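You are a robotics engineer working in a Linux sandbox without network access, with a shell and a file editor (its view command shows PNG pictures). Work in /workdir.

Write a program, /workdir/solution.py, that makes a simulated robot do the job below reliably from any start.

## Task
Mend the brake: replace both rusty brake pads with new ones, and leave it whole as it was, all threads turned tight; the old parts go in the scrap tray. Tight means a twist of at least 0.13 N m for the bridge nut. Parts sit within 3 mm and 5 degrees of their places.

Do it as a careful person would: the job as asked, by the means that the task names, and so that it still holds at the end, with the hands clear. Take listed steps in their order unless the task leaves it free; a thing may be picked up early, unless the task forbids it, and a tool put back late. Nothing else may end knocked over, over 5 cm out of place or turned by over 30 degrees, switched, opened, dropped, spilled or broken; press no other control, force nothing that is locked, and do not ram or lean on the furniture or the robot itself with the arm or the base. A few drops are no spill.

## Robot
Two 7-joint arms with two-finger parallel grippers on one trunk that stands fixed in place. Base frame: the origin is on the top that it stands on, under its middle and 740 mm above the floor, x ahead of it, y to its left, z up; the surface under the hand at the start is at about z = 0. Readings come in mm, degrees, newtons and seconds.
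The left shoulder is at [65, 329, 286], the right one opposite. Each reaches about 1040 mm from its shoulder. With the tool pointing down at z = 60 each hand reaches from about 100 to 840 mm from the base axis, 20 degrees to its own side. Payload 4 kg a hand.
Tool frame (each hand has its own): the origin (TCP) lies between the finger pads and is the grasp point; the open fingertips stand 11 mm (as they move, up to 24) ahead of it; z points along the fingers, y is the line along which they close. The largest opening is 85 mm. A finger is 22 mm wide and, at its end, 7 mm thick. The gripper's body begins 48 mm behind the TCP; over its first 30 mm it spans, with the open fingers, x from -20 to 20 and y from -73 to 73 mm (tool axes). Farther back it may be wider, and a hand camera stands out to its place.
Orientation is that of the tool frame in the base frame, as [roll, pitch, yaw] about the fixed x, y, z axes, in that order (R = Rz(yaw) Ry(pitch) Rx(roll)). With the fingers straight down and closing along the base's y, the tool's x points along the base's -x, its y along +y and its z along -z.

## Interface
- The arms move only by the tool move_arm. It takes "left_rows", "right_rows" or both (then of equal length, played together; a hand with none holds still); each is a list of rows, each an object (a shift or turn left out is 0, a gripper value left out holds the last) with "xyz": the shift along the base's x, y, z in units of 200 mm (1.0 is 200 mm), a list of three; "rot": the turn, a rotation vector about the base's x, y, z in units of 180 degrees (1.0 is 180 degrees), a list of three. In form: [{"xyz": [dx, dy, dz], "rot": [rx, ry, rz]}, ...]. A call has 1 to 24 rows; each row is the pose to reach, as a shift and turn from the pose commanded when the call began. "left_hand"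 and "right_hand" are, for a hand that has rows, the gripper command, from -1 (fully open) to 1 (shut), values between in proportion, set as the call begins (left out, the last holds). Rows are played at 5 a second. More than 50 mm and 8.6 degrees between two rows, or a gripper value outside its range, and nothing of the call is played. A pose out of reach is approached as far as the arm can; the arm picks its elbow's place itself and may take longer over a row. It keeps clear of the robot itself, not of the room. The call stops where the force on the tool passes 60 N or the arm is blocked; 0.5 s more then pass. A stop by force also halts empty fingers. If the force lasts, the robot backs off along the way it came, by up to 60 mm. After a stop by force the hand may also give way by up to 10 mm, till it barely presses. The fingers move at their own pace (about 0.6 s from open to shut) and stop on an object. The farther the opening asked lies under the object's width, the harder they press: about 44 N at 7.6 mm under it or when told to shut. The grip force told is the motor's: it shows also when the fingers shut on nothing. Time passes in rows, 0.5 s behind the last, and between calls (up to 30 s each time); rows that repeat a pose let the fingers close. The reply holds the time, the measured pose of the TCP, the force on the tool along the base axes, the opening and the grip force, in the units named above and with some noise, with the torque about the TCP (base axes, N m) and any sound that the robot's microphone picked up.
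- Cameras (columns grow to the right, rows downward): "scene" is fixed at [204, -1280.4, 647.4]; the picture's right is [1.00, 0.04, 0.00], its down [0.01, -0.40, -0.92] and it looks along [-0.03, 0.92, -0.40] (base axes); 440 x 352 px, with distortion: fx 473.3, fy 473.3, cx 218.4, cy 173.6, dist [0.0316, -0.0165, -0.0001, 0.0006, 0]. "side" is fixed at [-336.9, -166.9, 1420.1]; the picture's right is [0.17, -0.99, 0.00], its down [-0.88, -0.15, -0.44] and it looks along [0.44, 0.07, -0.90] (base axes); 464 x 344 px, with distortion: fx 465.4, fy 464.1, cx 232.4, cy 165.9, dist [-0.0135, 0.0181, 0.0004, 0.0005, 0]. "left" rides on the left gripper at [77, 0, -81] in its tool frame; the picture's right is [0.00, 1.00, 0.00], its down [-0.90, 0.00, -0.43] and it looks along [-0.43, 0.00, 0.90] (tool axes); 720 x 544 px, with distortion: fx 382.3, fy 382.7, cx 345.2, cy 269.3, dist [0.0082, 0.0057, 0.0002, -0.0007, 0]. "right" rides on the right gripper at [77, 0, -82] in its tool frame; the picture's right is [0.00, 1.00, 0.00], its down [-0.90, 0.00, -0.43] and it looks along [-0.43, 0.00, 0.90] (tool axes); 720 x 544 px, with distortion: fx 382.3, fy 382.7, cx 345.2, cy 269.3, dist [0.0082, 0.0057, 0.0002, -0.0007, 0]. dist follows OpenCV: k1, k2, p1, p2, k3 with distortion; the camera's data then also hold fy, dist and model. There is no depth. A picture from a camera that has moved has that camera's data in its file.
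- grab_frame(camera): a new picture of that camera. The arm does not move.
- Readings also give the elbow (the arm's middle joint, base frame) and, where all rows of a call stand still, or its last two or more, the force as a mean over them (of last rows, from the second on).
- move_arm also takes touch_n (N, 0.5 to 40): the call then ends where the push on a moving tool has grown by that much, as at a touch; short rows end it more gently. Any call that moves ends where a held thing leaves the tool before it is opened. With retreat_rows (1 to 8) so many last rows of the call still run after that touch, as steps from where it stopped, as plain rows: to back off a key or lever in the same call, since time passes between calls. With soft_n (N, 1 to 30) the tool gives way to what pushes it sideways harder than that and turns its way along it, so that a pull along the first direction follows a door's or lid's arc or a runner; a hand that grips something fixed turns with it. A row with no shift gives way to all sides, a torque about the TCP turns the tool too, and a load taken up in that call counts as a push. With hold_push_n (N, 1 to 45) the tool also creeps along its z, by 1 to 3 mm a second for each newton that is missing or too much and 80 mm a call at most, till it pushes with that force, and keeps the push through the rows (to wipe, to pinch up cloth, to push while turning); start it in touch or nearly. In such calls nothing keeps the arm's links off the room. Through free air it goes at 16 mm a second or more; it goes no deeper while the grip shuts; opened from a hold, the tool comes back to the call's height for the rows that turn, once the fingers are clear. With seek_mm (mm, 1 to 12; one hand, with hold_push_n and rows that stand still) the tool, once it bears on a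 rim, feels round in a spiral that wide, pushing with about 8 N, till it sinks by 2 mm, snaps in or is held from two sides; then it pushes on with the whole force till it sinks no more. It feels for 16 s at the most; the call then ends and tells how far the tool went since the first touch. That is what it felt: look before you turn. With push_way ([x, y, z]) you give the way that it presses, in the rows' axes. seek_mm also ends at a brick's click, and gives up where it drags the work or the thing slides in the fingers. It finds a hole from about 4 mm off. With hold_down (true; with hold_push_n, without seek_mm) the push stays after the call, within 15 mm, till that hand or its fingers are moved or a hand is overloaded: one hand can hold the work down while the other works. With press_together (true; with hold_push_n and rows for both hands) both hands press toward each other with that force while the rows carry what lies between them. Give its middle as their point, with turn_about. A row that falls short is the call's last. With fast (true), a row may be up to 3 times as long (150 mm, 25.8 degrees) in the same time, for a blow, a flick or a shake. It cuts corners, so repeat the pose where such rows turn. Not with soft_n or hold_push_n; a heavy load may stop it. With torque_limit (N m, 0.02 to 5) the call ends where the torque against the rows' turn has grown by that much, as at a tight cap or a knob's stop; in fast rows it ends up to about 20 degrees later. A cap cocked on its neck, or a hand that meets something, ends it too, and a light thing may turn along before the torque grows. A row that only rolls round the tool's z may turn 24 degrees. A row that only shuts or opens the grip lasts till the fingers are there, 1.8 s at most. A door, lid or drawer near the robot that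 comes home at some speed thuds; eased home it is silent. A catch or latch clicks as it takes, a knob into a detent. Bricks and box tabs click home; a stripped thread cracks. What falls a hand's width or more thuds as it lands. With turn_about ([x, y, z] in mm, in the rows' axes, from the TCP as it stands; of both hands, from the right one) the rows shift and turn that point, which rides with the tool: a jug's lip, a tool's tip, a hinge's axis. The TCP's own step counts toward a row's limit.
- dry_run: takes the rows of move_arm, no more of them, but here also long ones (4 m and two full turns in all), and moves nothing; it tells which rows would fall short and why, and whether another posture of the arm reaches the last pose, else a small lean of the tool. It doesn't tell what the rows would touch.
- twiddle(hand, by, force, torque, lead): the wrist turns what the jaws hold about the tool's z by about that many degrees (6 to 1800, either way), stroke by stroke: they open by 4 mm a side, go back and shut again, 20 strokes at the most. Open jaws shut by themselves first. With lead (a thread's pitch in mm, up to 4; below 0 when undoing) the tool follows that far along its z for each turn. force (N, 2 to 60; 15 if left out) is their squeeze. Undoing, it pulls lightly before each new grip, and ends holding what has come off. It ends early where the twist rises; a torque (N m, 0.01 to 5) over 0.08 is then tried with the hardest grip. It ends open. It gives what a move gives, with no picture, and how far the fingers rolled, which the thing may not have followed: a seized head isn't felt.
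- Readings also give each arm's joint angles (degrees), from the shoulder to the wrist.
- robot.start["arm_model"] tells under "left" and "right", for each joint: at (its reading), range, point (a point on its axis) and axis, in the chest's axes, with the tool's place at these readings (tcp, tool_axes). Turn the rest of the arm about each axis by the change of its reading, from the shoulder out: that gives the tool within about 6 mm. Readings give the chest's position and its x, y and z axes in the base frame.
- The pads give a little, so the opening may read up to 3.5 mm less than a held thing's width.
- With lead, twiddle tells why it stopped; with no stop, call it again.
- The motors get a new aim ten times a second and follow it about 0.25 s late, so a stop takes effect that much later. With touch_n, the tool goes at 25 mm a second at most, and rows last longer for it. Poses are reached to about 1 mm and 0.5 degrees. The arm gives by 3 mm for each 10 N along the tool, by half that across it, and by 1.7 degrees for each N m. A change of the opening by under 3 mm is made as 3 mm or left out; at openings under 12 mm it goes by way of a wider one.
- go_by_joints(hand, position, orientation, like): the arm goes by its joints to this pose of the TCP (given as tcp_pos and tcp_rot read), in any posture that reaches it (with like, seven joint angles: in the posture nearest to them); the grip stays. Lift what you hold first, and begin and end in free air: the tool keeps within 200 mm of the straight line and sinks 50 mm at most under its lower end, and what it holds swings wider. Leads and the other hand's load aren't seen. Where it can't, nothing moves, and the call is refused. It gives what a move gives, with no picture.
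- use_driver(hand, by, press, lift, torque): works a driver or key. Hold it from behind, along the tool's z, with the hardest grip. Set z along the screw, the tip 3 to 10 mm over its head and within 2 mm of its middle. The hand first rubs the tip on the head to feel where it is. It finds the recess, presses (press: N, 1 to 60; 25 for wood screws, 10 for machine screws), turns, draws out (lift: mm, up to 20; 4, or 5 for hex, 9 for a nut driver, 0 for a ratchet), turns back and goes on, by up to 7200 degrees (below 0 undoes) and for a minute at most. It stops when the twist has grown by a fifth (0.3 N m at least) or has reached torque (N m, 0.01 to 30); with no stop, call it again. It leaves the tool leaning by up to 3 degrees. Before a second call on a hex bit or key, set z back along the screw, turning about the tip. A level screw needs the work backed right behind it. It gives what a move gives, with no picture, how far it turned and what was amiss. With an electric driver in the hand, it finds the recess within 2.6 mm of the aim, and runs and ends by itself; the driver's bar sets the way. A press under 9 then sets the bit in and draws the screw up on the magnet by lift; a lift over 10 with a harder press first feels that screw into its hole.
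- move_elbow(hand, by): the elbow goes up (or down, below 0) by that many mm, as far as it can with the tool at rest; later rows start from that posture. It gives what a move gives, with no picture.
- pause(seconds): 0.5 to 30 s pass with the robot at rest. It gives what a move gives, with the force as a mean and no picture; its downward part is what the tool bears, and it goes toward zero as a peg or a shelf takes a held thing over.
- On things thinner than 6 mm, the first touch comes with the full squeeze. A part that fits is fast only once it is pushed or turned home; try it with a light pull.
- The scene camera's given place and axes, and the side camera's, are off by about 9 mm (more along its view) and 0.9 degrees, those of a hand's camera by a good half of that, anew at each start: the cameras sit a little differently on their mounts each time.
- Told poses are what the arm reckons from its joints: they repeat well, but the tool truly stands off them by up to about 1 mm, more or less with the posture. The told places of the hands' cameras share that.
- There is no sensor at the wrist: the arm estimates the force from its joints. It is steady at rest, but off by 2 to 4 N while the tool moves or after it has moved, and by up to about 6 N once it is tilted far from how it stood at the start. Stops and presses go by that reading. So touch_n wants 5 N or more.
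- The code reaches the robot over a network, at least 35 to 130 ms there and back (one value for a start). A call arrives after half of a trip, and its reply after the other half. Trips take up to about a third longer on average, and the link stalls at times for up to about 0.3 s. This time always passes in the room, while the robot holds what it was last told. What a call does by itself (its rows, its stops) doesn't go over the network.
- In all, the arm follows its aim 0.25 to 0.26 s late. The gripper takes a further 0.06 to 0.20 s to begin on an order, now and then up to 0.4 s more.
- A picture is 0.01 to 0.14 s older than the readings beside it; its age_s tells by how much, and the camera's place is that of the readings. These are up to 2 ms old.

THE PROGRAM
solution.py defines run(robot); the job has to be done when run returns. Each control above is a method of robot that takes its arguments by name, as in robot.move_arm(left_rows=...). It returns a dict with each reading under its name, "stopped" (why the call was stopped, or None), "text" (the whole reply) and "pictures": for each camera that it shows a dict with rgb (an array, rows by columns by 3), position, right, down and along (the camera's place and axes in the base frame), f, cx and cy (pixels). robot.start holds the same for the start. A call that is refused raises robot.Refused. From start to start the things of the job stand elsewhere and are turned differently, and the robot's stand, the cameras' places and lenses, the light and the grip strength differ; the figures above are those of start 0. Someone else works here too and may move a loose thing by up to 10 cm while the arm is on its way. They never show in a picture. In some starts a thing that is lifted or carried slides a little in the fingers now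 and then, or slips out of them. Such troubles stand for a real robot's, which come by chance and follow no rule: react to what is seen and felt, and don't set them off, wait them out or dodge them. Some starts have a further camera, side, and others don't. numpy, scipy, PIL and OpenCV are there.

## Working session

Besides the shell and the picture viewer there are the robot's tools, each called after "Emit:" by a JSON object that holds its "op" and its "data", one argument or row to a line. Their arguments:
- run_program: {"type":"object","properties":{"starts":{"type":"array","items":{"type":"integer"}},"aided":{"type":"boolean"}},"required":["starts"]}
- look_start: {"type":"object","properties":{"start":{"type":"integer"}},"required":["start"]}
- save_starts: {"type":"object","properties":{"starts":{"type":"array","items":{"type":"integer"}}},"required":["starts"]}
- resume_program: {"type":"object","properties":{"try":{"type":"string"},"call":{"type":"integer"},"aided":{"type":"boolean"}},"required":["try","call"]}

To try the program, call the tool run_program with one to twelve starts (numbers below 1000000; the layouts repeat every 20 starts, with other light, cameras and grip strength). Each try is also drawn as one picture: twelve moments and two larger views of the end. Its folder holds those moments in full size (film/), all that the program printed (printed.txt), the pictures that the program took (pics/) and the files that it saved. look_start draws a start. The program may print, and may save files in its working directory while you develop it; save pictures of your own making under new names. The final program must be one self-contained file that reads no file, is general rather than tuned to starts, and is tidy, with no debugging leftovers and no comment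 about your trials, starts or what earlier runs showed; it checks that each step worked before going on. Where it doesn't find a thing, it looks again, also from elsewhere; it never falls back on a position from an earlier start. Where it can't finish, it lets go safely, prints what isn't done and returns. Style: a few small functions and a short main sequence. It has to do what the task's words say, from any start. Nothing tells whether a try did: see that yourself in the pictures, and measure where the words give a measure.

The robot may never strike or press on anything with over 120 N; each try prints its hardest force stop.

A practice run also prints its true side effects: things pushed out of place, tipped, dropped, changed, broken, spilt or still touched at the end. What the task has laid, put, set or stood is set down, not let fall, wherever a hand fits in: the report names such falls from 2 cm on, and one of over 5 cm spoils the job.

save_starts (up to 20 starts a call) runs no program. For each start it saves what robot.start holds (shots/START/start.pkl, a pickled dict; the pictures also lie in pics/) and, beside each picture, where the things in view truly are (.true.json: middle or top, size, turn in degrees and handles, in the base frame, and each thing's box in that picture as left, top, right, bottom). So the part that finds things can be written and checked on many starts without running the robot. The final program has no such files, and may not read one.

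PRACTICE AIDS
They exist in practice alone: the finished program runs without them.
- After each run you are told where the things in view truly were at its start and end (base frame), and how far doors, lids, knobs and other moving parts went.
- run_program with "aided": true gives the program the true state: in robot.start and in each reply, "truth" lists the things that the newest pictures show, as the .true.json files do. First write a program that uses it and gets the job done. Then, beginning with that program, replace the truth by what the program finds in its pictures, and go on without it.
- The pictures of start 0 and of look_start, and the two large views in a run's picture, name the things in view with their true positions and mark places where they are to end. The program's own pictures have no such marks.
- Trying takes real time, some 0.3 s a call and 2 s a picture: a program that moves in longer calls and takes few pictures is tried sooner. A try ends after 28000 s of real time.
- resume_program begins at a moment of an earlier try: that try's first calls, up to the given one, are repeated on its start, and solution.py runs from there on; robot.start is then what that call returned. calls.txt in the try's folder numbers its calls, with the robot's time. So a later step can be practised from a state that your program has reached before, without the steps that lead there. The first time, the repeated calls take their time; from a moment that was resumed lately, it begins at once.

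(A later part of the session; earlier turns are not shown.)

```bash
cd /workdir && cat src/f_bench.py src/z_dev.py
```

```text
# ---------------------------------------------------------------- the bench: knowing where things are

LEVEL = (3, 3, .5, 0, 0, 4)
GOOD, LIKELY, SURE = .45, .95, 1.2
CELL, MAP_CORNER, MAP_SIZE = 5, np.array([-200, -700]), (220, 280)


def cells(points):
    """The row and column of each point on the map of the table."""
    return ((np.asarray(points)[..., :2] - MAP_CORNER) / CELL).round().astype(int).clip(0, np.subtract(MAP_SIZE, 1))


def best(found):
    return sorted(found, key=lambda item: -item[0])


class Bench:
    def __init__(self, robot):
        readings = dict(robot.start)
        self.arms = [Arm(robot, side, readings) for side in ('left', 'right')]
        self.stand = Part('brake', 'red', STAND, (0, 360, []))
        self.tray = Part('scrap tray', 'yellow', TRAY, (0, 180, []), body=TRAY_WALLS)
        self.nuts, self.bridge, self.clip = [make_nut(), make_nut()], make_bridge(), make_clip()
        self.old_pads = [make_pad('rusty pad', 'rust') for _ in range(2)]
        self.new_pads = [make_pad('new pad', 'blue') for _ in range(2)]
        self.parts = [self.stand, self.tray, self.bridge, self.clip, *self.nuts, *self.old_pads, *self.new_pads]
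        self.bare = np.zeros(MAP_SIZE, bool)

    def others(self, part):
        return [p for p in self.parts if p.known and p is not part and (part.known or p.holder is not part)]

    def seat(self, part, seat):
        part.seat = seat
        part.put(self.stand.pose @ seat, self.stand)

    def match(self, view, part, pose, spans=(5, 5, 0, 0, 0, 4), spread=LEVEL, frame=None):
        """Fit a part near a pose; gives how well it fits, and the pose."""
        view.hiders[1:] = [(p.body, p.pose) for p in self.others(part)]
        frame = part.base(pose) if frame is None else frame
        return fit([view], part.shape, sweep(view, part.shape, pose, frame, spans), frame, spread)

    def track(self, view, part):
        """Update the pose of a part from a view, if it still lies about where it did."""
        seated = part.holder is self.stand
        if seated:
            self.track(view, self.stand)
        if part.rest.period == 60:
            slack = .01 if seated else 4
            spans, spread = (slack, slack, 0, 0, 0, 10), (slack, slack, .4, 0, 0, 20)
            fits = [self.match(view, part, part.pose @ at(yaw=yaw), spans, spread) for yaw in (0, -20, 20)]
        elif seated:
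            return
        else:
            fits = [self.match(view, part, pose) for pose in part.either_way(part.pose)]
        bias = .03 if part.shape is NUT else .12
        quality, pose = max(fits, key=lambda f: f[0] + cover(view, part, f[1]) / 2 + bias * (f is fits[0]))
        if quality > GOOD:
            part.put(pose, part.holder)
        elif not seated:
            part.lose()
            raise Trouble(f'the {part.name} is not where it was')

    def track_load(self, view):
        """Update how the carried part sits in the fingers, in which it may have slid down or drooped."""
        arm, part = self.arm, self.arm.load
        frame = at(*arm.pose[:3, 3], heading_of(arm.pose))
        lever = place(inv(frame) @ part.pose, corners(part.shape[:1]).mean(0))[0]
        spans, spread = (2, 0, 2, 0, 4, 0), (1, .3, 2, .3, 3, .3)
        if part.shape is NUT:
            spans, spread = (0, 0, 2, 0, 0, 0), (.2, .2, 2, 0, 0, 0)
        fits = [self.match(view, part, nudged(part.pose, frame, (0, 0, -slide, 0, droop * np.sign(lever), 0)),
                           spans, spread, frame)
                for slide in (0, -4, 4, -8, 8, 12, 16) for droop in (0, 8)[:1 + (abs(lever) > 20)]]
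        quality, pose = max(fits, key=lambda f: f[0] + .1 * (f is fits[0]))
        if quality > GOOD:
            part.put(pose, arm)

    def sits(self, view, part):
        """Whether a view shows a part down in its seat, neither gone nor standing proud."""
        self.track(view, self.stand)
        home, *proud = [self.match(view, part, above(part.pose, gap), (1, 1, 0, 0, 0, 0), (1, 1, 1, 0, 0, 1))[0]
                        for gap in (0, 8, 16)]
        return home > max(.35, max(proud) - .05)

    def search(self, view, part, near=(0, 0), reach=1000):
        """Look for a part near a place, on the table or on the caliper. Gives scores and poses, the best first."""
        def wanted(spot):
            on_stand = spot[2] < 154 or part.movable and norm(spot[:2] - self.stand.pose[:2, 3]) < 80
            return on_stand and norm(spot[:2] - near[:2]) < reach

        view.hiders[1:] = [(p.body, p.pose) for p in self.others(part)]
        slack, found = min(5, part.size / 16), []
        for floor in (0, 154)[:1 + part.movable]:
            for score, guess in best(guesses(view, part, floor, wanted))[:8]:
                for pose in part.either_way(guess) if score > .2 else ():
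                    quality, pose = self.match(view, part, pose, (slack, slack, 0, 0, 0, 8), (slack, slack, 5, 0, 0, 5))
                    found.append((quality + cover(view, part, pose), pose))
        return best(found)

    def in_tray(self, pose):
        return self.tray.known and all(np.abs(place(inv(self.tray.pose), pose[:3, 3])) < (79, 59, 35))

    def floors(self, part, pose):
        """The heights of all that a part may lie on at this place."""
        x, y, _ = place(inv(self.stand.pose), pose[:3, 3])
        if part.movable and abs(x) < 110 and -70 < y < 80:
            return 7.5, 154
        if part.movable and self.in_tray(pose):
            return 4,
        return (0, 8, 22) if part in self.new_pads else (0,)

    def measure(self, views, part, near):
        """Fit a part to two views, lying level on some floor or else askew. Gives a score and the pose."""
        found = [(0, at(*near))]
        for _, pose in self.search(views[0], part, near, 70)[:5]:
            starts = [pose, max((self.match(views[1], part, pose, (span, span, 0, 0, 0, 0)) for span in (1, 5, 12)),
                                key=lambda f: f[0] + cover(views[1], part, f[1]))[1]]
            tilt = 8 * (part.shape is not NUT and part.movable)
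            askew = fit(views, part.shape, pose, part.base(pose), (5, 5, 20, tilt * (not part.long), tilt, 5),
                        starts=starts)
            base = part.base(askew[1])
            gap = min((base[2, 3] - floor for floor in self.floors(part, base)), key=abs)
            base[2, 3] -= gap
            level = fit(views, part.shape, base @ part.rest_of(pose).pose, base, (3, 3, 0, 0, 0, 4))
            pose = askew[1] if part.movable and gap > 3 and askew[0] > level[0] + .12 else level[1]
            quality = max(level[0], askew[0] - .02 * abs(gap) * (pose is level[1]))
            found.append((quality + np.mean([cover(view, part, pose) for view in views]), pose))
        return best(found)[0]

    def look_down(self, point, height):
        """A view from over a point of the table, or from as near to it as the arm gets with ease."""
        arm = self.arm
        for share in (0, .2, .4, .6, 1):
            x, y = point[:2] + share * (np.array([360, arm.sign * 70]) - point[:2])
            poses = [tool(x, y, height, yaw_of(self.stand.pose) + turn) for turn in (0, 180, 90, 270)]
            for cost, pose in best((-arm.strain(pose) - 10 * (i > 1), pose) for i, pose in enumerate(poses))[:2]:
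                if cost > -50 and place(inv(pose), point)[0] < 60 and arm.reaches(arm.route(arm.pose, pose)):
                    arm.travel(pose, None if arm.load else 85)
                    return self.chart(arm.look())
        arm.unwind()
        return arm.look()

    def chart(self, view):
        """Note on the map where a view from high up shows bare table."""
        if view.tool[2, 3] > 350:
            points = np.c_[np.argwhere(np.ones(MAP_SIZE)) * CELL + MAP_CORNER, np.zeros(self.bare.size)]
            ahead = place(inv(view.camera), points)[:, 2] > 100
            pixels = view.project(points)
            seen = ahead & view.shows(pixels) & ~view.hidden(points, *view.hiders[0], 2)
            self.bare[seen.reshape(MAP_SIZE)] = view.mask('green')[tuple(pixels[seen].astype(int).T[::-1])]
        return view

    def footprints(self, parts):
        outlines = [cells(place(p.pose, corners(p.shape)))[:, ::-1] for p in parts if p.known]
        return paint(np.zeros(MAP_SIZE, np.uint8), outlines, 1)

    def big_things(self):
        """The map of all that stands on the table or round it, leaving out small things."""
        _, labels, stats, _ = cv2.connectedComponentsWithStats((~self.bare).astype(np.uint8))
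        return ~self.bare & (stats[labels, 4] > 250)

    def scan(self, part):
        """Look for a part where it was last, then from other places and lower down, then with the other hand."""
        places = list(place(self.stand.pose, [(230, 0, 0), (-170, 80, 0), (0, 0, 0), (0, 220, 0), (250, -100, 0),
                                              (-250, 220, 0), (-100, -130, 0)]))
        if part is self.tray:
            places.insert(0, places.pop(1))
        if part.offset is not None:
            places.insert(0, part.pose[:3, 3])
        aside, found = 50 * self.stand.pose[:3, 1], [(0, at())]
        for arm, height in itertools.product([self.arm] if self.arm.load else self.arms_in_turn(), (400, 290)):
            self.use(arm)
            for point in places:
                for score, rough in self.search(self.look_down(point, height), part)[:3]:
                    if score > .65 and all(apart(rough, pose) > 20 for _, pose in found):
                        near = part.base(rough)[:3, 3]
                        found.append(self.measure([self.look_down(near + s, 290) for s in (aside, -aside)], part, near))
                    if found[-1][0] > SURE:
                        return found[-1][1]
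            if best(found)[0][0] > LIKELY:
                return best(found)[0][1]

    def find(self, part):
        """Make sure of where a part is. One that fell from right over its seat is first felt for there."""
        if part.known:
            return
        seat = None if part.seat is None else self.stand.pose @ part.seat
        fell_home = seat is not None and apart(part.pose, seat) < 8 and part.pose[2, 3] > seat[2, 3] + 1
        pose = None if fell_home else self.scan(part)
        if seat is not None and (pose is None or apart(pose, seat) < 4 and pose[2, 3] < seat[2, 3] + 8):
            self.seat(part, part.seat)
        elif pose is None:
            raise Missing(f'the {part.name} is nowhere to be seen')
        else:
            part.put(pose)

    def find_brake(self):
        for x, y, heading in ((290, 20, 0), (260, 0, -90), (250, -150, -45), (280, 180, -45)):
            self.arm.travel(tool(x, y, 450, heading), 85)
            for score, pose in self.search(self.arm.look(), self.stand)[:1]:
                if score > .85:
                    self.stand.put(pose)
                    for part, seat in zip([self.clip, self.bridge, *self.nuts, *self.old_pads],
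                                          [CLIP_SEAT, BRIDGE_SEAT, *NUT_SEATS, *PAD_SEATS]):
                        self.seat(part, seat)
                    return
        raise Trouble('the brake is nowhere to be seen')

    def calibrate(self):
        """Learn how the hand's camera sits on its mount, from views of the brake all round."""
        arm, stand = self.arm, self.stand
        views, starts = [], []
        spots = sorted((stand.pose @ at(yaw=turn) @ tool(-25, 0, 275) for turn in range(0, 360, 90)), key=arm.strain)
        spots = sorted(spots[:3], key=arm.twist, reverse=arm.twist(arm.pose) > 0)
        for spot in [above(spots[0], 110)] + spots:
            arm.travel(spot, 85)
            views.append(arm.look())
            views[-1].hiders[1:] = [(p.body, p.pose) for p in self.others(stand)]
            rough = sweep(views[-1], STAND, stand.pose, stand.pose, (16, 16, 0, 0, 0, 0))
            starts.append(self.match(views[-1], stand, rough, (4, 4, 0, 0, 0, 2), (5, 5, 6, 1, 1, 2),
                                     above(stand.pose, 154))[1])
        flat, told = at(*stand.pose[:2, 3], 0, yaw_of(stand.pose)), arm.mount
        quality, pose = fit(views, STAND, flat, flat, (20, 20, 0, 0, 0, 5), (5, 5, 6, 1, 1, 1), starts)
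        if quality < .6:
            arm.mount = told
            raise Trouble(f'the views of the {arm.side} camera do not agree')
        stand.put(pose)
        arm.calibrated = True

    def arms_in_turn(self):
        return sorted(self.arms, key=lambda arm: arm is not self.arm)

    def use(self, arm):
        """Make this the working arm, the other resting. Unless it carries something, it takes a plain posture."""
        self.arms[1 - self.arms.index(arm)].fold(True)
        self.arm = arm
        arm.fold(False)
        if not arm.load:
            arm.unwind()
        if self.stand.offset is None:
            self.find_brake()
        if not arm.calibrated:
            self.calibrate()


# ======== development logging only
import pickle as _pk, time as _tm, traceback as _tb, sys as _sys
_DROP = 0
_LOG = dict(views=[], fits=[], events=[])
_ST = dict(truth=None, t=0, n=0, drop=None)
_F = open('trace.txt', 'w')
_print = print
def _say(*a): _print(f"{_ST['t']:.0f} #{_ST['n']}", *a, file=_F, flush=True)
def print(*a):
    _say('**', *a); _print(f"{_ST['t']:.0f}", *a)
_NAMES = {'brake': 'brake stand', 'bridge': 'black caliper bridge', 'clip': 'pad retainer clip', 'rusty pad': 'rusty brake pad', 'new pad': 'new brake pad'}
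def _ri(part, pose): return [r is part.rest_of(pose) for r in part.rests].index(True)
def _err(part, pose):
    L = [t for t in _ST['truth'] or [] if t['name'] == _NAMES.get(part.name, part.name)]
    if not L or pose is None: return ''
    pts = corners(part.shape); c = place(pose, (pts.min(0) + pts.max(0)) / 2)
    t = min(L, key=lambda t: norm(np.array(t['centre']) - c)); k = _ri(part, pose)
    return f"err {np.round(c - t['centre'], 1)} " + (f"rest{k}" if k else f"{wrap(yaw_of(pose) - t['yaw'] - 30 * (part.shape is NUT), part.rests[0].period):.1f}") + (f" TILT {t['tilt']}" if t['tilt'] > 1 else '')
def _rel(b, pose): return np.round((inv(b.stand.pose) @ pose)[:3, 3]).astype(int)
class _Rob:
    def __init__(s, r): s.r = r; s.start = r.start; s.Refused = r.Refused
    def __getattr__(s, k):
        def f(**kw):
            try: r = getattr(s.r, k)(**kw)
            except s.r.Refused as e:
                _say('REFUSED', k, e); raise
            _ST['n'] += 1
            if r.get('truth') is not None: _ST['truth'] = r['truth']; _watch(r['truth'])
            if 't' in r: _ST['t'] = r['t']
            extra = [l for l in r['text'].split('\n') if not l.startswith(('left_', 'right_', 't:', 'chest', 'left j', 'right j')) and 'as was asked' not in l]
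            if k != 'grab_frame' and extra and 'every row' not in extra[0]: _say('  dry' if k == 'dry_run' else '  !!', ' | '.join(extra).replace('the commanded pose is now the measured one', '')[:200])
            _LOG['events'].append(dict(n=_ST['n'], k=k, kw={a: (b if 'rows' not in a else (len(b), b[-1])) for a, b in kw.items()}, r={a: b for a, b in r.items() if a not in ('pictures', 'truth', 'text')}))
            if k == 'grab_frame': _ST['pic'] = {a: b for a, b in r['pictures'][kw['camera']].items() if a != 'rgb'}
            return r
        return f
def _wrap(cls, name, after):
    old = globals()[name] if cls is None else getattr(cls, name)
    def new(*a, **k):
        r = old(*a, **k); after(r, *a, **k); return r
    new.__name__ = name
    if cls is None: globals()[name] = new
    else: setattr(cls, name, new)
def _look(v, arm):
    b = _ST['bench']; v.n = _ST['n']; _ST['qs'] = {}
    _LOG['views'].append(dict(n=v.n, side=arm.side, T=arm.pose, w=arm.opening, mount=arm.mount, cam=_ST['pic'], truth=_ST['truth'], t=_ST['t'], tag=_ST.get('step'),
        parts=[(p.known, None if p.offset is None else p.pose, 'stand' if p.holder is b.stand else 'arm' if p.holder else None) for p in b.parts]))
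_wrap(Arm, 'look', _look)
_wrap(Bench, '__init__', lambda r, b, rob: _ST.update(bench=b))
_wrap(Bench, 'match', lambda r, b, view, part, *a, **k: _ST['qs'].setdefault(part.name, []).append(round(r[0], 2)))
def _q(part): return f"q{max(_ST['qs'].get(part.name, [0])):.2f}"
_track = Bench.track
def _tr(b, view, part):
    try: _track(b, view, part)
    finally: _say(f"  fit {part.name} z{view.tool[2,3]:.0f}", _q(part), _err(part, part.pose))
Bench.track = _tr
_wrap(Bench, 'sits', lambda r, b, v, part: _say('  sits', part.name, r, _ST['qs'][part.name], _err(part, part.pose)))
_wrap(Bench, 'search', lambda r, b, v, part, *a: len(a) or _say(f"  search {part.name} at {_rel(b, v.tool) if b.stand.offset is not None else ''}", [(round(s, 2), _err(part, p)[4:]) for s, p in r[:2]]))
_wrap(Bench, 'measure', lambda r, b, v, part, near: _say(f"measure {part.name} {r[0]:.2f}", _rel(b, r[1]), _err(part, r[1])))
_wrap(Bench, 'calibrate', lambda r, b: _say('calibrated', b.arm.side, np.round(step_of(b.arm.mount), 2), _err(b.stand, b.stand.pose)))
_wrap(None, 'choose', lambda r, b, part, *a, **k: _say('choose', b.arm.side, part.name, f'w{r[0].width:.0f} rest{_ri(part, part.pose)}>{_ri(part, r[1])} lean {lean_of(part.pose @ r[0].pose):.0f}>{lean_of(r[1] @ r[0].pose):.0f}', 'twist', round(b.arm.twist(part.pose @ r[0].pose)), round(b.arm.twist(r[1] @ r[0].pose)), _rel(b, part.pose), _rel(b, r[1]), f'cpu {_tm.process_time():.0f}'))
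def _took(r, b, part, *a):
    _say('  took', part.name, b.arm.opening, b.arm.read('force')); _ST['drop'] = None
    if _ST['rng'].random() < _DROP: _ST['drop'] = _ST['rng'].uniform(25, 420)
_wrap(None, 'take', _took)
_wrap(None, 'insert', lambda r, b, part, *a: _say('inserted', part.name, round(part.pose[2, 3], 1), b.arm.read('force')))
_wrap(None, 'tighten', lambda r, arm, *a: _say('  tighten', r, arm.read('wrist_torque')[2], arm.pose[2, 3]))
_load = Bench.track_load
def _tl(b, v):
    p = b.arm.load; before = p.offset; _load(b, v)
    _say('  load', p.name, _q(p), np.round(step_of(inv(before) @ p.offset), 1), _err(p, p.pose))
Bench.track_load = _tl
_SEEN = {}
def _watch(T):
    for t in T:
        if t['name'] in ('brake stand', 'scrap tray', 'slotted pad block', 'black spin-on filter', 'caliper paint can', 'brake leaflet'):
            if t['name'] in _SEEN and norm(np.subtract(_SEEN[t['name']], t['centre'])) > 4: _say('MOVED', t['name'], _SEEN[t['name']], t['centre'], t['yaw'])
            _SEEN[t['name']] = t['centre']
_play = Arm.play
def _pl(arm, steps, opening=None, **limits):
    if arm.load and _ST['drop'] is not None and opening is None:
        way = np.cumsum(norm(np.diff([np.zeros(3)] + [s[:3] for s in steps], axis=0), axis=1))
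        if way[-1] > _ST['drop'] and 'hold_push_n' not in limits:
            k = int(np.searchsorted(way, _ST['drop'])); _ST['drop'] = None; part, arm.load = arm.load, None; w = arm.opening
            _play(arm, steps[:k + 1], **limits); _say('INJECTED DROP', part.name, _rel(_ST['bench'], part.pose))
            ahead = [s - steps[k] for s in steps[k + 1:k + 3]] or [np.zeros(6)]
            _play(arm, ahead + ahead[-1:], w + 10); part.lose(); _play(arm, [np.zeros(6)], 0)
            raise Trouble(f'the {part.name} was dropped for the test')
        _ST['drop'] -= way[-1]
    return _play(arm, steps, opening, **limits)
Arm.play = _pl
_attempt, _run = attempt, run
def attempt(bench, step, *args):
    _ST['step'] = step.__name__ + ' ' + getattr(args[0], 'name', '') if args else step.__name__
    _say('=====', _ST['step'], f'cpu {_tm.process_time():.0f}'); return _attempt(bench, step, *args)
def run(robot):
    np.set_printoptions(suppress=True, linewidth=200, legacy='1.25') if np.__version__ >= '2' else np.set_printoptions(suppress=True, linewidth=200)
    _ST['rng'] = np.random.default_rng(int(robot.start['pictures']['left']['rgb'].sum()))
    try: _run(_Rob(robot))
    except Exception: _say(_tb.format_exc()); _print(_tb.format_exc()[-600:])
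    finally: _pk.dump(_LOG, open('log.pkl', 'wb'))
```

```bash
cd /workdir && cat src/g_job.py
```

```text
# ---------------------------------------------------------------- planning a move

def survey(bench):
    bench.look_down(place(bench.stand.pose, (-120, 150, 0)), 420)


def free_spots(bench, part):
    """Three places behind the brake with room for a part and the hand, the best first."""
    taken = ~bench.bare | (bench.footprints(bench.others(part)) > 0)
    low, tall = (CELL * cv2.distanceTransform((~mask).astype(np.uint8), cv2.DIST_L2, 5)
                 for mask in (taken, bench.big_things()))
    line, rated = np.linspace((-.5, 0, 0), (.5, 0, 0), 15) * part.size, []
    for x, y in itertools.product(range(-350, 0, 10), range(100, 330, 10)):
        spot = bench.stand.pose @ at(x, y)
        under = tuple(cells(place(spot, line)).T)
        rated.append((3 * min(low[under].min(), 50) + min(tall[under].min(), 100) - np.hypot(x, y) / 20, spot))
    spots = []
    for _, spot in best(rated):
        if len(spots) < 3 and all(apart(spot, other) > 50 for other in spots):
            spots.append(spot)
    return spots


def laid_out(part, spots, lying, cost=0):
    """Goals with their costs: the part lying in a given way on these spots, turned all round."""
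    return [(cost + 15 * index, spot @ at(yaw=yaw) @ lying)
            for index, spot in enumerate(spots) for yaw in range(0, 360, 180 if part.long else 30)]


def righted(part):
    """A fallen part stood up. A long one, which no hold can stand up, is tipped so far that it rolls over."""
    if part.upright or not part.long:
        return part.rests[0].pose
    tipped = moved((0, 0, 0, -40, 0, 0)) @ part.rest.pose
    return above(tipped, -place(tipped, corners(part.shape))[:, 2].min())


def hindrance(bench, part, pose, width, crowded):
    """How much is in the way of the hand in this pose; infinite if it meets the table or a known thing."""
    points = place(pose, hand_points(width + PLAY))
    column = np.vstack([points + (0, 0, rise) for rise in range(0, 121, 15)])
    column = column[column[:, 2] < 200]
    near = [other for other in bench.others(part) if norm(points[:, :2] - other.pose[:2, 3], axis=1).min() < other.size]
    if points[:, 2].min() < .5 or any(solid.holds_any(place(inv(p.pose), column)) for p in near for solid in p.body):
        return np.inf
    share = crowded[tuple(cells(points).T)].mean() * (pose[2, 3] < 50)
    return lean_of(pose) + 100 * (share > 0) + 200 * share


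def choose(bench, part, goals, grips=None):
    """The least awkward hold and goal that an arm can carry out. That arm is put to work."""
    crowded = bench.big_things() & ~bench.footprints([bench.stand, bench.tray]).astype(bool)
    options = {arm: [] for arm in ([bench.arm] if bench.arm.load else bench.arms)}
    for hold in grips or part.rest.holds:
        start = part.pose @ hold.pose
        first = hindrance(bench, part, start, hold.width, crowded) + 1.3 * hold.width
        for cost, goal in goals if first < np.inf else ():
            end = goal @ hold.pose
            strains = {arm: arm.strain(start) + arm.strain(end) + 40 * (arm is not bench.arm) for arm in options}
            if min(strains.values()) < np.inf:
                cost += first + hindrance(bench, part, end, hold.width, crowded)
                for arm in (arm for arm in options if cost + strains[arm] < np.inf):
                    options[arm].append((-cost - strains[arm], hold, goal))
    for _, arm in best((best(found)[0][0], arm) for arm, found in options.items() if found):
        bench.use(arm)
        for _, hold, goal in best(options[arm])[:40]:
            start, load = part.pose @ hold.pose, place(inv(hold.pose), corners(part.shape))
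            if arm.reaches(arm.route(arm.pose, start) + arm.route(start, goal @ hold.pose, load)):
                return hold, goal
    raise Trouble(f'no arm finds a way to move the {part.name}')


# ---------------------------------------------------------------- handling parts

def take(bench, part, hold):
    """Come down on a part, looking again on the way, and shut the fingers on it."""
    arm, planned = bench.arm, part.pose
    for height in (110, 40):
        arm.travel(above(part.pose @ hold.pose, height), hold.width + PLAY)
        bench.track(arm.look(), part)
        if norm(step_of(inv(planned) @ part.pose)[3:]) > 60:
            raise Trouble(f'the {part.name} lies the other way round')
    goal = part.pose @ hold.pose
    arm.go(above(goal, 30))
    if arm.feel_to(goal[2, 3], 10, 5) < 2:
        arm.go(goal)
        if abs(arm.grip(0) - hold.width) < min(2.5, hold.width * .7):
            return
    part.lose()
    raise Trouble(f'the fingers did not shut squarely on the {part.name}')


def release(arm, part):
    arm.load = None
    part.put(part.pose)
    arm.grip(arm.opening + PLAY)
    back = arm.pose @ at(z=-20)
    arm.go(back, above(back, 30))


def lift(bench, part):
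    """Draw a part straight up till it is clear of everything, and see how it hangs."""
    arm, height = bench.arm, max(25, part.depth + 12) if part.pose[2, 3] > 100 else 25
    part.put(part.pose, arm)
    arm.load = part
    if arm.feel_to(arm.pose[2, 3] + height, 15, 5) > 3:
        release(arm, part)
        part.lose()
        raise Trouble(f'the {part.name} does not come free')
    arm.go(arm.clear(arm.pose, arm.load_points))
    bench.track_load(arm.look())


def set_down(bench, part, goal):
    arm = bench.arm
    arm.travel(above(goal @ inv(part.offset), 60))
    view = arm.look()
    bench.track_load(view)
    if bench.in_tray(goal):
        bench.track(view, bench.tray)
    target = goal @ inv(part.offset)
    arm.go(above(target, 22))
    arm.feel_to(target[2, 3] - 6, 5)
    if arm.pose[2, 3] > target[2, 3] + 19:
        raise Trouble(f'something is in the way of the {part.name}')
    release(arm, part)
    part.put(goal)
    part.seat = None
    if part.level:
        bench.track(arm.look(), part)
    else:
        part.lose()


def move(bench, part, goals):
    hold, goal = choose(bench, part, goals)
    take(bench, part, hold)
    lift(bench, part)
    set_down(bench, part, goal)


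def put_away(bench, part):
    """Set the part in the fingers down on a free spot."""
    held = Hold(inv(part.offset), bench.arm.opening)
    set_down(bench, part, choose(bench, part, laid_out(part, free_spots(bench, part), part.rest.pose), [held])[1])


def fetch(bench, part, seat):
    """Take a part up, ready for a seat. If need be, first stand it up or move it to a better place."""
    seats = [(0, goal) for goal in part.turns(bench.stand.pose @ seat)]
    for _ in range(5):
        bench.find(part)
        ready = part.upright and part.level
        if not ready:
            survey(bench)
        spots = free_spots(bench, part)
        goals = seats if ready else laid_out(part, spots, righted(part))
        hold, goal = choose(bench, part, goals + laid_out(part, spots, part.rest.pose, 200))
        take(bench, part, hold)
        lift(bench, part)
        if goal[2, 3] > 100:
            return hold, inv(bench.stand.pose) @ goal
        set_down(bench, part, goal)
    raise Trouble(f'the {part.name} cannot be brought to its seat')


def aim(bench, part):
    """Hold a part straight over its seat, going by how both lie in the picture."""
    arm = bench.arm
    for gap, look in ((22, True), (5, True), (3, False), (3, False)):
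        arm.travel(above(bench.stand.pose @ part.seat @ inv(part.offset), part.depth + gap))
        if look:
            view = arm.look()
            bench.track(view, bench.stand)
            bench.track_load(view)


def insert(bench, part, seat):
    """Lower a held part into its seat on the brake, feeling round for it if it bears on a rim."""
    arm, part.seat = bench.arm, seat
    for _ in range(3):
        aim(bench, part)
        home = (bench.stand.pose @ seat @ inv(part.offset))[2, 3]
        arm.feel_to(home - 4, 6)
        if arm.pose[2, 3] > home + 2.5:
            arm.shift(hold=2, hold_push_n=8, seek_mm=3, push_way=[0, 0, -1])
            arm.feel_to(home - 4, 6)
        if arm.pose[2, 3] < home + 2.5:
            return
        arm.feel_to(home + part.depth + 12, 15)
    raise Trouble(f'the {part.name} does not go into its seat')


# ---------------------------------------------------------------- turning the nuts

PITCH, STROKE = 1.25, 240
TIGHT = .13


def follow(bench, nut, hold):
    """Note how the nut in the fingers stands on its stud."""
    pose = inv(bench.stand.pose) @ bench.arm.pose @ inv(hold.pose)
    nut.put(bench.stand.pose @ pose, bench.stand)
    nut.seat = at(nut.seat[0, 3], 0, min(pose[2, 3], NUT_FREE), yaw_of(pose))


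def comes_away(arm):
    """Whether the nut in the fingers follows a light pull."""
    arm.shift(hold=2)
    before = arm.read('force')[2]
    arm.shift(3.5, hold=2)
    if before - arm.read('force')[2] < 4.5:
        return True
    arm.shift(-3.5)
    return False


def regrip(arm, hold, turn, rise=0):
    arm.shift(rise, turn, wait=4, opening=hold.width + PLAY)
    if arm.grip(0) < hold.width - 2:
        raise Trouble('the nut is gone from between the fingers')


def unscrew(bench, nut, hold):
    arm = bench.arm
    for _ in range(14):
        if arm.shift(PITCH * STROKE / 360, STROKE):
            raise Trouble('the nut does not turn')
        follow(bench, nut, hold)
        if nut.pose[2, 3] > NUT_FREE + .3 and comes_away(arm):
            return follow(bench, nut, hold)
        regrip(arm, hold, -STROKE)
    raise Trouble('the nut does not come off')


def tighten(arm, hold):
    """Turn on in small steps till the wrist feels well over the twist asked for."""
    arm.shift(hold=5, opening=hold.width + PLAY)
    arm.shift(hold=2)
    idle, twists = arm.read('wrist_torque')[2], [0]
    arm.grip(0)
    for _ in range(6):
        arm.shift(turn=-3)
        twists.append(arm.read('wrist_torque')[2] - idle)
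        if min(twists[-2:]) > 2 * TIGHT:
            return True
    return False


def screw_on(bench, nut, hold):
    arm = bench.arm
    start, slide = heading_of(arm.pose), (inv(nut.offset) - hold.pose)[2, 3]
    arm.load = None
    bench.seat(nut, nut.seat)
    arm.shift(-1)
    for stroke in range(14):
        tight = arm.shift(-PITCH * STROKE / 360, -STROKE, torque_limit=.3) and tighten(arm, hold)
        if stroke:
            follow(bench, nut, hold)
        if tight and stroke < 7:
            raise Trouble('the nut jams before it is home')
        if tight:
            return
        if stroke == 1 and comes_away(arm):
            raise Trouble('the nut does not take the thread')
        regrip(arm, hold, 60 * min(5, (start - heading_of(arm.pose) + 30) % 360 // 60), -slide * (stroke == 0))
    raise Trouble('the nut does not come tight')


# ---------------------------------------------------------------- the job

def park(bench, part):
    """Take a part off the brake and lay it behind it."""
    bench.find(part)
    if part.pose[2, 3] > 100:
        survey(bench)
        move(bench, part, laid_out(part, free_spots(bench, part), part.rest.pose))


def remove_nut(bench, nut):
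    bench.find(nut)
    if nut.holder is not bench.stand:
        return park(bench, nut)
    arm = bench.arms[0]
    bench.use(arm)
    survey(bench)
    hold = min(nut.rest.holds, key=lambda hold: abs(arm.twist(nut.pose @ hold.pose) + STROKE / 2))
    take(bench, nut, hold)
    unscrew(bench, nut, hold)
    lift(bench, nut)
    put_away(bench, nut)


def scrap(bench, pad):
    bench.find(bench.tray)
    bench.find(pad)
    if not bench.in_tray(pad.pose):
        goals = []
        for spot in (bench.tray.pose @ at(x, y, 4) for x in (-35, 35) for y in (-22, 22)):
            cost = 4 * max(0, 65 - min(apart(spot, p.pose) for p in bench.others(pad) if p is not bench.tray))
            goals += [(cost, spot @ at(yaw=yaw) @ rest.pose) for yaw in (0, 180) for rest in (pad.rest, pad.rests[0])]
        move(bench, pad, goals + laid_out(pad, free_spots(bench, pad), pad.rest.pose, 400))
    if not bench.in_tray(pad.pose):
        raise Trouble('the rusty pad is not yet in the tray')


def mount(bench, part, seat):
    """Put a part in its seat. If it then doesn't look right, it is taken from there and put in once more."""
    first_time = part.holder is not bench.stand
    _, seat = fetch(bench, part, seat)
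    insert(bench, part, seat)
    release(bench.arm, part)
    bench.seat(part, seat)
    if first_time and not bench.sits(bench.arm.look(), part):
        raise Trouble(f'the {part.name} does not seem to sit in its seat')


def mount_nut(bench, nut, x):
    remove_nut(bench, nut)
    bench.use(bench.arms[0])
    hold, _ = fetch(bench, nut, at(x, 0, NUT_FREE))
    arm, stud = bench.arm, bench.stand.pose @ at(x)
    insert(bench, nut, at(x, 0, NUT_FREE, arm.bearing(stud) + STROKE / 2 - heading_of(stud @ hold.pose)))
    screw_on(bench, nut, hold)
    release(arm, nut)
    bench.seat(nut, nut.seat)


def get_clear(bench):
    """Let go of what isn't carried, rise, and lay down what is."""
    arm = bench.arm
    if not arm.load:
        arm.grip(max(arm.opening, 8) + PLAY)
    arm.feel_to(max(arm.pose[2, 3], 280), 20, 10)
    arm.unwind()
    if bench.stand.offset is not None:
        bench.find(bench.stand)
    if arm.load:
        survey(bench)
        put_away(bench, arm.load)


def attempt(bench, step, *args):
    """Do a step, starting it afresh after each trouble. Tells whether it got done."""
    for tries in range(8):
        try:
            if tries:
                get_clear(bench)
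            step(bench, *args)
            return True
        except Trouble as trouble:
            print(trouble)
            if isinstance(trouble, Missing):
                break
    return False


def run(robot):
    bench = Bench(robot)
    steps = [('find the brake', Bench.use, bench.arms[0]),
             *[(f'find the {part.name}', Bench.find, part) for part in (*bench.new_pads, bench.tray)],
             *[('take off a nut', remove_nut, nut) for nut in bench.nuts],
             ('take off the bridge', park, bench.bridge), ('take off the clip', park, bench.clip),
             *[('scrap a rusty pad', scrap, pad) for pad in bench.old_pads],
             *[('put in a new pad', mount, pad, seat) for pad, seat in zip(bench.new_pads, PAD_SEATS)],
             ('put on the clip', mount, bench.clip, CLIP_SEAT), ('put on the bridge', mount, bench.bridge, BRIDGE_SEAT),
             *[('screw on a nut', mount_nut, nut, x) for nut, x in zip(bench.nuts, STUDS)]]
    while steps and attempt(bench, *steps[0][1:]):
        steps.pop(0)
    attempt(bench, get_clear)
    print('not done: ' + ', '.join(step[0] for step in steps) if steps else 'the brake is mended')
```

```bash
cd /workdir && cat tr.sh ev.py t16.py && ls runs | tail -10 && sh tr.sh 016_start13 380 660
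```

```text
# tr.sh RUN from to  : trace between two sim times
awk -v a=$2 -v b=$3 '$1>=a && $1<=b' /workdir/runs/$1/trace.txt | grep -vE "  fit brake|  dry |search .* \[\]$|q0.00 " | cut -c1-${4:-165}
import pickle,sys,numpy as np
np.set_printoptions(precision=1,suppress=True,linewidth=220)
L=pickle.load(open(f'runs/{sys.argv[1]}/log.pkl','rb')); a,b=int(sys.argv[2]),int(sys.argv[3])
for e in L['events']:
    if a<=e['n']<=b:
        r=e['r']; kw=dict(e['kw']); side='right' if any(k.startswith('right') for k in kw) else 'left'
        rows=kw.pop(side+'_rows',None); rs=f"{rows[0]}x {np.array(rows[1]['xyz'])*200} {np.array(rows[1]['rot'])*180}" if rows else ''
        kw={k:(round(v,2) if isinstance(v,float) else v) for k,v in kw.items()}
        if side+'_tcp_pos' in r: print(e['n'],f"{r['t']:.0f}",e['k'][:4],side[0],rs,kw or '','->',np.array(r[side+'_tcp_pos']),'yaw',r[side+'_tcp_rot'][2],'F',np.array(r[side+'_force']),'Tz',r[side+'_wrist_torque'][2],'w',r[side+'_gripper_width'],(r['stopped'] or '')[:40])
        else: print(e['n'],e['k'],kw)
from dev import *
G=load_src(*ALL); ims=[]
for a in sys.argv[1:]:
    run,n,k=a.split(':'); L,V=load_log(run,G['View']); v=V[int(n)]; b=bench_at(G,v); part=b.parts[PI[k]]
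    ims.append(cv2.resize(draw(v,[(part.shape,part.pose)],S=1),(320,320)))
    for pose in part.either_way(part.pose):
        q,p=b.match(v,part,pose); c=G['cover'](v,part,p); print(a,round(q,2),round(c,2),G['step_of'](np.linalg.inv(pose)@p))
        im=draw(v,[(part.shape,p)],320,S=3); cv2.putText(im,f"{n} {q:.2f} {c:.2f}",(3,14),0,.45,(0,255,255),1); ims.append(im)
    ims.append(cv2.resize(np.dstack([(G['patches'](v,part.colour)[0]*255).astype(np.uint8)]*3),(320,320)))
sheet(ims,4)
015_start0
015_start12
015_start13
016_start12
016_start13
016_start15
016_start16
016_start17
016_start19
016_start6
382 #195   took clip 20.1 [-0.2  0.7  0.6]
385 #198   load clip q0.85 [-0.4  0.1  0.3  0.1 -0.1 -0.1] err [0.1 1.  0.4] -0.2
388 #200   load clip q0.76 [-0.2 -0.1 -0.5 -0.   0.3 -0.1] err [-0.3  0.6 -0.5] -0.3
395 #206   fit clip z76 q0.87 err [ 0.4  0.9 -0.1] -0.2
395 #206 ===== scrap rusty pad cpu 13
404 #209 choose left rusty pad w5 rest0>0 lean 0>0 twist -9 -30 [  0 -12 111] [-235   33    4] cpu 16
412 #217   took rusty pad 4.8 [0.3 1.6 0.6]
417 #219   !! stopped in row 2 (left hand): the held thing left the tool; 
417 #219 ** the rusty pad slipped out of the fingers
426 #225 choose left rusty pad w5 rest0>0 lean 0>0 twist -9 -30 [  0 -12 111] [-235   33    4] cpu 20
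435 #232 ** the fingers did not shut squarely on the rusty pad
446 #240   search rusty pad at [  1 -12 400] [(1.36, '[0.2 0.9 0.3] rest1 TILT 90'), (1.35, '[0.2 0.9 0.2] rest1 TILT 90')]
451 #246 measure rusty pad 1.39 [  3  -3 161] err [-0.4  1.3  0. ] rest1 TILT 90
458 #249 choose left rusty pad w24 rest1>1 lean 20>20 twist -97 43 [  3  -3 161] [-236  -45   11] cpu 26
464 #252   fit rusty pad z292 q0.79 err [0.2 0.4 0.1] rest1 TILT 90
465 #254   fit rusty pad z221 q0.83 err [0.8 0.4 0. ] rest1 TILT 90
470 #258   took rusty pad 24.0 [-1.1  1.1  1.1]
472 #259   !! stopped in row 7 (left hand): the held thing left the tool; 
472 #259 ** the rusty pad slipped out of the fingers
486 #267   search rusty pad at [  3   0 400] [(1.43, '[0.1 0.5 1.1] rest1 TILT 90'), (1.42, '[0.1 0.5 1. ] rest1 TILT 90')]
491 #273 measure rusty pad 1.39 [  3  -5 161] err [-0.5  0.7  0. ] rest1 TILT 90
499 #276 choose left rusty pad w24 rest1>1 lean 20>20 twist -97 43 [  3  -5 161] [-236  -45   11] cpu 32
505 #279   fit rusty pad z291 q0.74 err [0.1 0.1 0. ] rest1 TILT 90
507 #281   fit rusty pad z221 q0.84 err [ 0.8 -0.2  0.1] rest1 TILT 90
512 #285   took rusty pad 24.0 [-0.2  0.6  2.1]
516 #288   load rusty pad q0.80 [-0.  -0.1  0.3 -0.7 -0.  -0. ] err [0.6 0.1 0.8] rest1 TILT 90
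524 #291   load rusty pad q0.75 [ 0.  -8.2  2.5 -8.4  0.   0. ] err [ 2.1 -0.3  1.3] rest1 TILT 82
524 #291   fit scrap tray z90 q0.72 err [ 3.5 -0.2 -0.4] -0.3
531 #297   fit rusty pad z80 q0.81 err [-1.1  0.5  0.1] rest1 TILT 90
531 #297 ** the rusty pad is not yet in the tray
569 #314 calibrated right [ 75.9    0.14 -80.14 -20.46 -20.11  88.5 ] err [ 0.6 -0.2 -0. ] -0.2
569 #324 choose right rusty pad w24 rest1>0 lean 50>40 twist 126 74 [-236  -49   11] [-235   -8    4] cpu 36
573 #326   fit rusty pad z139 q0.84 err [1.7 0.1 0. ] rest1 TILT 90
574 #328   fit rusty pad z69 q0.75 err [2.  0.1 0.1] rest1 TILT 90
580 #332   took rusty pad 24.0 [ 0.3 -1.3  1.5]
583 #335   load rusty pad q0.73 [ 0.1  0.7 -1.5  0.3 -0.1 -0. ] err [ 1.2 -0.6  0.5] rest1 TILT 90
587 #337   load rusty pad q0.68 [ 0.1 -0.8 -0.5 -0.4 -0.1 -0. ] err [ 0.3 -0.1  0.7] -0.3
587 #337   fit scrap tray z134 q0.70 err [ 0.1 -0.   0. ] -0.3
596 #343   fit rusty pad z121 q0.80 err [1.  0.  0.4] -0.5
596 #343 ===== scrap rusty pad cpu 37
604 #346 choose right rusty pad w5 rest0>0 lean 0>0 twist 24 13 [  0  12 111] [-305   32    5] cpu 40
614 #354   took rusty pad 4.8 [-0.8  0.7  1. ]
618 #357   load rusty pad q0.76 [-0.1 -0.2  0.6 -0.1  0.  -0.1] err [ 1.  -0.2  0.6] -0.2
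622 #359   load rusty pad q0.86 [-0.9 -0.1 -7.7 -0.1  0.1 -0.1] err [ 0.3 -0.6  0.2] -0.2
622 #359   fit scrap tray z135 q0.64 err [ 0.1  0.8 -0.2] -0.3
629 #365   fit rusty pad z133 q0.76 err [-0.3  0.5  0.5] -0.9
629 #365 ===== mount new pad cpu 42
634 #368 choose right new pad w5 rest0>0 lean 30>30 twist 36 10 [242  83   8] [  0 -12 111] cpu 43
637 #370   fit new pad z191 q0.85 err [-0.3  0.5  0. ] -0.4
638 #372   fit new pad z121 q0.73 err [-1.4 -2.4  0.1] -0.7
643 #376   took new pad 4.8 [-1.7 -0.9  0.7]
647 #379   load new pad q0.86 [-0.   0.   0.3  0.1 -0.  -0. ] err [-1.1 -2.1 -0.1] -0.8
649 #381   load new pad q0.83 [ 0.1 -0.  -0.1  0.  -0.1  0. ] err [-0.  -2.1 -0.3] 0.1
651 #383   load new pad q0.85 [-0.6  0.   0.3  0.   0.4  0. ] err [-0.2 -2.8  0. ] -0.5
658 #388 inserted new pad 111.9 [-1.8  0.   0.3]
660 #391   sits new pad True [0.86, 0.59, 0.63] err [ 0.6 -1.3 -0.6] -0.3
660 #391 ===== mount new pad cpu 45
```

```bash
cd /workdir && sh tr.sh 016_start13 860 1500 150 | grep -v "  load\|  fit" | head -70; grep -n "stopped" runs/016_start13/trace.txt | grep -v "touch\|torque" | cut -c1-220
```

```text
893 #527   !! stopped in row 2 (left hand): the torque grew by the amount asked; 
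900 #532   tighten True 0.34 195.8
902 #534 ===== mount_nut bridge nut cpu 57
910 #538 choose left bridge nut w17 rest0>0 lean 0>0 twist -11 -10 [-140  170    0] [ 47   0 176] cpu 58
914 #542 ** the bridge nut is not where it was
930 #550   search bridge nut at [-140  171  400] [(1.52, '[ 0.8 -0.7  0.7] 4.9'), (1.16, '[ 2.   1.5 -3.5] rest1')]
936 #556 measure bridge nut 1.07 [-164  243    0] err [-0.5 -0.9  0. ] -5.2
941 #562 measure bridge nut 0.65 [-401  328    9] err [ 79.6 247.1  -3.4] rest1
947 #565   search bridge nut at [ 69  85 400] [(0.97, '[-409.4  138.5 -172.7] rest1'), (0.9, '[  50.9    3.4 -169.1] 21.8')]
954 #578 measure bridge nut 0.37 [-196 -408    9] err [-416.1  138.2 -171.4] rest1
959 #584 measure bridge nut 0.61 [-51  52   8] err [  49.3    2.3 -160.5] -8.1
962 #587   search bridge nut at [-170   80  400] [(1.23, '[-1.7 -0.6  0. ] -25.0'), (1.16, '[ 1.7  1.3 -3.8] rest1')]
965 #590   search bridge nut at [  1  -2 400] [(1.17, '[ 1.2 -2.6  0.5] -24.9'), (0.92, '[ 1.8 -0.6 -6.1] rest1')]
968 #593   search bridge nut at [ -1 222 401] [(1.05, '[ 1.5  1.4 -4.7] rest1'), (1.03, '[ 81.7 272.5  -3.2] rest1')]
979 #601 measure bridge nut 0.49 [-447  322    9] err [ 85.3 293.   -3.4] rest1
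983 #604   search bridge nut at [ 81  24 400] [(0.96, '[-164.6   11.8 -171.1] rest1'), (0.84, '[-159.5   10.2 -168.6] 2.1')]
989 #613 measure bridge nut 0.33 [-108 -141    0] err [-143.2   59.8 -168. ] 2.0
994 #622 measure bridge nut 0.39 [-102 -142    9] err [-142.    65.4 -171.4] rest1
997 #631 measure bridge nut 0.42 [-103 -138    9] err [-139.8   66.3 -171.4] rest1
1001 #634   search bridge nut at [-249  219  400] [(0.93, '[ 1.  -1.3 -3.9] rest1'), (0.92, '[ 81.5 249.7  -4.6] rest1')]
1005 #640 measure bridge nut 0.59 [-451  320    9] err [ 83.7 296.4  -3.4] rest1
1011 #643   search bridge nut at [-100 -131  401] [(1.31, '[-0.3 -1.5  0.4] 4.8'), (1.24, '[ 2.9 -0.8 -2.8] rest1')]
1017 #645   !! stops so far: 1, the hardest at 60 N | stopped in row 21 (left hand): the force on the tool passed its limit at 60 N (the readings are 
1017 #645 ** the left arm did not get to [566. 332. 295.]
1018 #646   !! stops so far: 1, the hardest at 60 N
1018 #647   !! stops so far: 1, the hardest at 60 N
1019 #648   !! stops so far: 1, the hardest at 60 N
1024 #649   !! stops so far: 1, the hardest at 60 N
1025 #650   !! stops so far: 1, the hardest at 60 N
1027 #652   !! stops so far: 1, the hardest at 60 N
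1027 #653   search bridge nut at [-140  170  401] [(1.26, '[ 1.8 -1.4 -1. ] 5.0'), (1.2, '[ 83.4 266.2  -3.4] rest1')]
1030 #655   !! stops so far: 1, the hardest at 60 N
1032 #658   !! stops so far: 1, the hardest at 60 N
1032 #659 measure bridge nut 1.01 [-162  244    0] err [ 0.4 -2.1  0. ] -25.0
1035 #661   !! stops so far: 1, the hardest at 60 N
1037 #664   !! stops so far: 1, the hardest at 60 N
1037 #665 measure bridge nut 0.58 [-449  319    9] err [ 82.7 294.2  -3.4] rest1
1042 #667   !! stops so far: 1, the hardest at 60 N
1042 #668   search bridge nut at [ 69  83 400] [(0.99, '[-408.8  136.5 -172.2] rest1'), (0.9, '[-403.6  133.1 -169. ] -7.9')]
1047 #673   !! stops so far: 1, the hardest at 60 N
1049 #680   !! stops so far: 1, the hardest at 60 N
1049 #681 measure bridge nut 0.24 [-155 -426    9] err [-438.5  113.1 -171.4] rest1
1051 #686   !! stops so far: 1, the hardest at 60 N
1053 #693   !! stops so far: 1, the hardest at 60 N
1053 #694 measure bridge nut 0.09 [-174 -451    9] err [-442.2  120.7 -171.4] rest1
1056 #696   !! stops so far: 1, the hardest at 60 N
1058 #699   !! stops so far: 1, the hardest at 60 N
1058 #700 measure bridge nut 0.68 [63 37 16] err [  45.4 -108.  -163.9] rest1
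1062 #702   !! stops so far: 1, the hardest at 60 N
1062 #703   search bridge nut at [-170   80  400] [(1.47, '[-0.  -0.3  0.7] -4.7'), (1.06, '[ 2.2 -2.1 -3.7] rest1')]
1066 #705   !! stops so far: 1, the hardest at 60 N
1066 #706   search bridge nut at [ -1   1 400] [(0.92, '[-160.1   72.6 -170.7] rest1'), (0.91, '[ 1.8 -3.7  0.7] 4.8')]
1069 #708   !! stops so far: 1, the hardest at 60 N
1069 #709   search bridge nut at [  1 218 401] [(1.06, '[ 83.4 271.4  -4.2] rest1'), (0.93, '[ 0.8  0.7 -4.5] rest1')]
1074 #712   !! stops so far: 1, the hardest at 60 N
1076 #716   !! stops so far: 1, the hardest at 60 N
1076 #717 measure bridge nut 0.49 [-399  332    9] err [ 82.4 243.9  -3.4] rest1
1080 #720   !! stops so far: 1, the hardest at 60 N
1080 #720 ** the left arm did not get to [582. 618. 290.]
1080 #721   !! stops so far: 1, the hardest at 60 N
1081 #722   !! stops so far: 1, the hardest at 60 N
1082 #723   !! stops so far: 2, the hardest at 75 N | stopped in row 2 (left hand): the force on the tool passed its limit at 75 N (the readings are f
1085 #724   !! the left wrist leant on something, up to 36 N | stops so far: 3, the hardest at 75 N | stopped (left hand): the arm was blocked (hand o
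1085 #725   !! the left wrist leant on something, up to 57 N | hardest press of base, trunk or arm so far: 55 N | stops so far: 4, the hardest at 75 N
1088 #726   !! the left wrist leant on something, up to 71 N | hardest press of base, trunk or arm so far: 70 N | stops so far: 5, the hardest at 75 N
1091 #728   !! hardest press of base, trunk or arm so far: 70 N | stops so far: 5, the hardest at 75 N
1091 #729   search bridge nut at [-140  170  400] [(1.38, '[ 0.8 -0.8 -0. ] 4.9'), (1.13, '[ 2.8  0.3 -4.9] rest1')]
1094 #731   !! hardest press of base, trunk or arm so far: 70 N | stops so far: 5, the hardest at 75 N
1097 #734   !! hardest press of base, trunk or arm so far: 70 N | stops so far: 5, the hardest at 75 N
1097 #735 measure bridge nut 0.98 [-153  250    9] err [ 1.1 -1.3 -3.4] rest1
60:417 #219   !! stopped in row 2 (left hand): the held thing left the tool; 
74:472 #259   !! stopped in row 7 (left hand): the held thing left the tool; 
220:1017 #645   !! stops so far: 1, the hardest at 60 N | stopped in row 21 (left hand): the force on the tool passed its limit at 60 N (the readings are from after the stop); 
276:1082 #723   !! stops so far: 2, the hardest at 75 N | stopped in row 2 (left hand): the force on the tool passed its limit at 75 N (the readings are from after the stop); 
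277:1085 #724   !! the left wrist leant on something, up to 36 N | stops so far: 3, the hardest at 75 N | stopped (left hand): the arm was blocked (hand on something outside); 
278:1085 #725   !! the left wrist leant on something, up to 57 N | hardest press of base, trunk or arm so far: 55 N | stops so far: 4, the hardest at 75 N | stopped in row 1 (left hand): the arm was blocked (hand on som
279:1088 #726   !! the left wrist leant on something, up to 71 N | hardest press of base, trunk or arm so far: 70 N | stops so far: 5, the hardest at 75 N | stopped (left hand): the arm was blocked (hand on something ou
```

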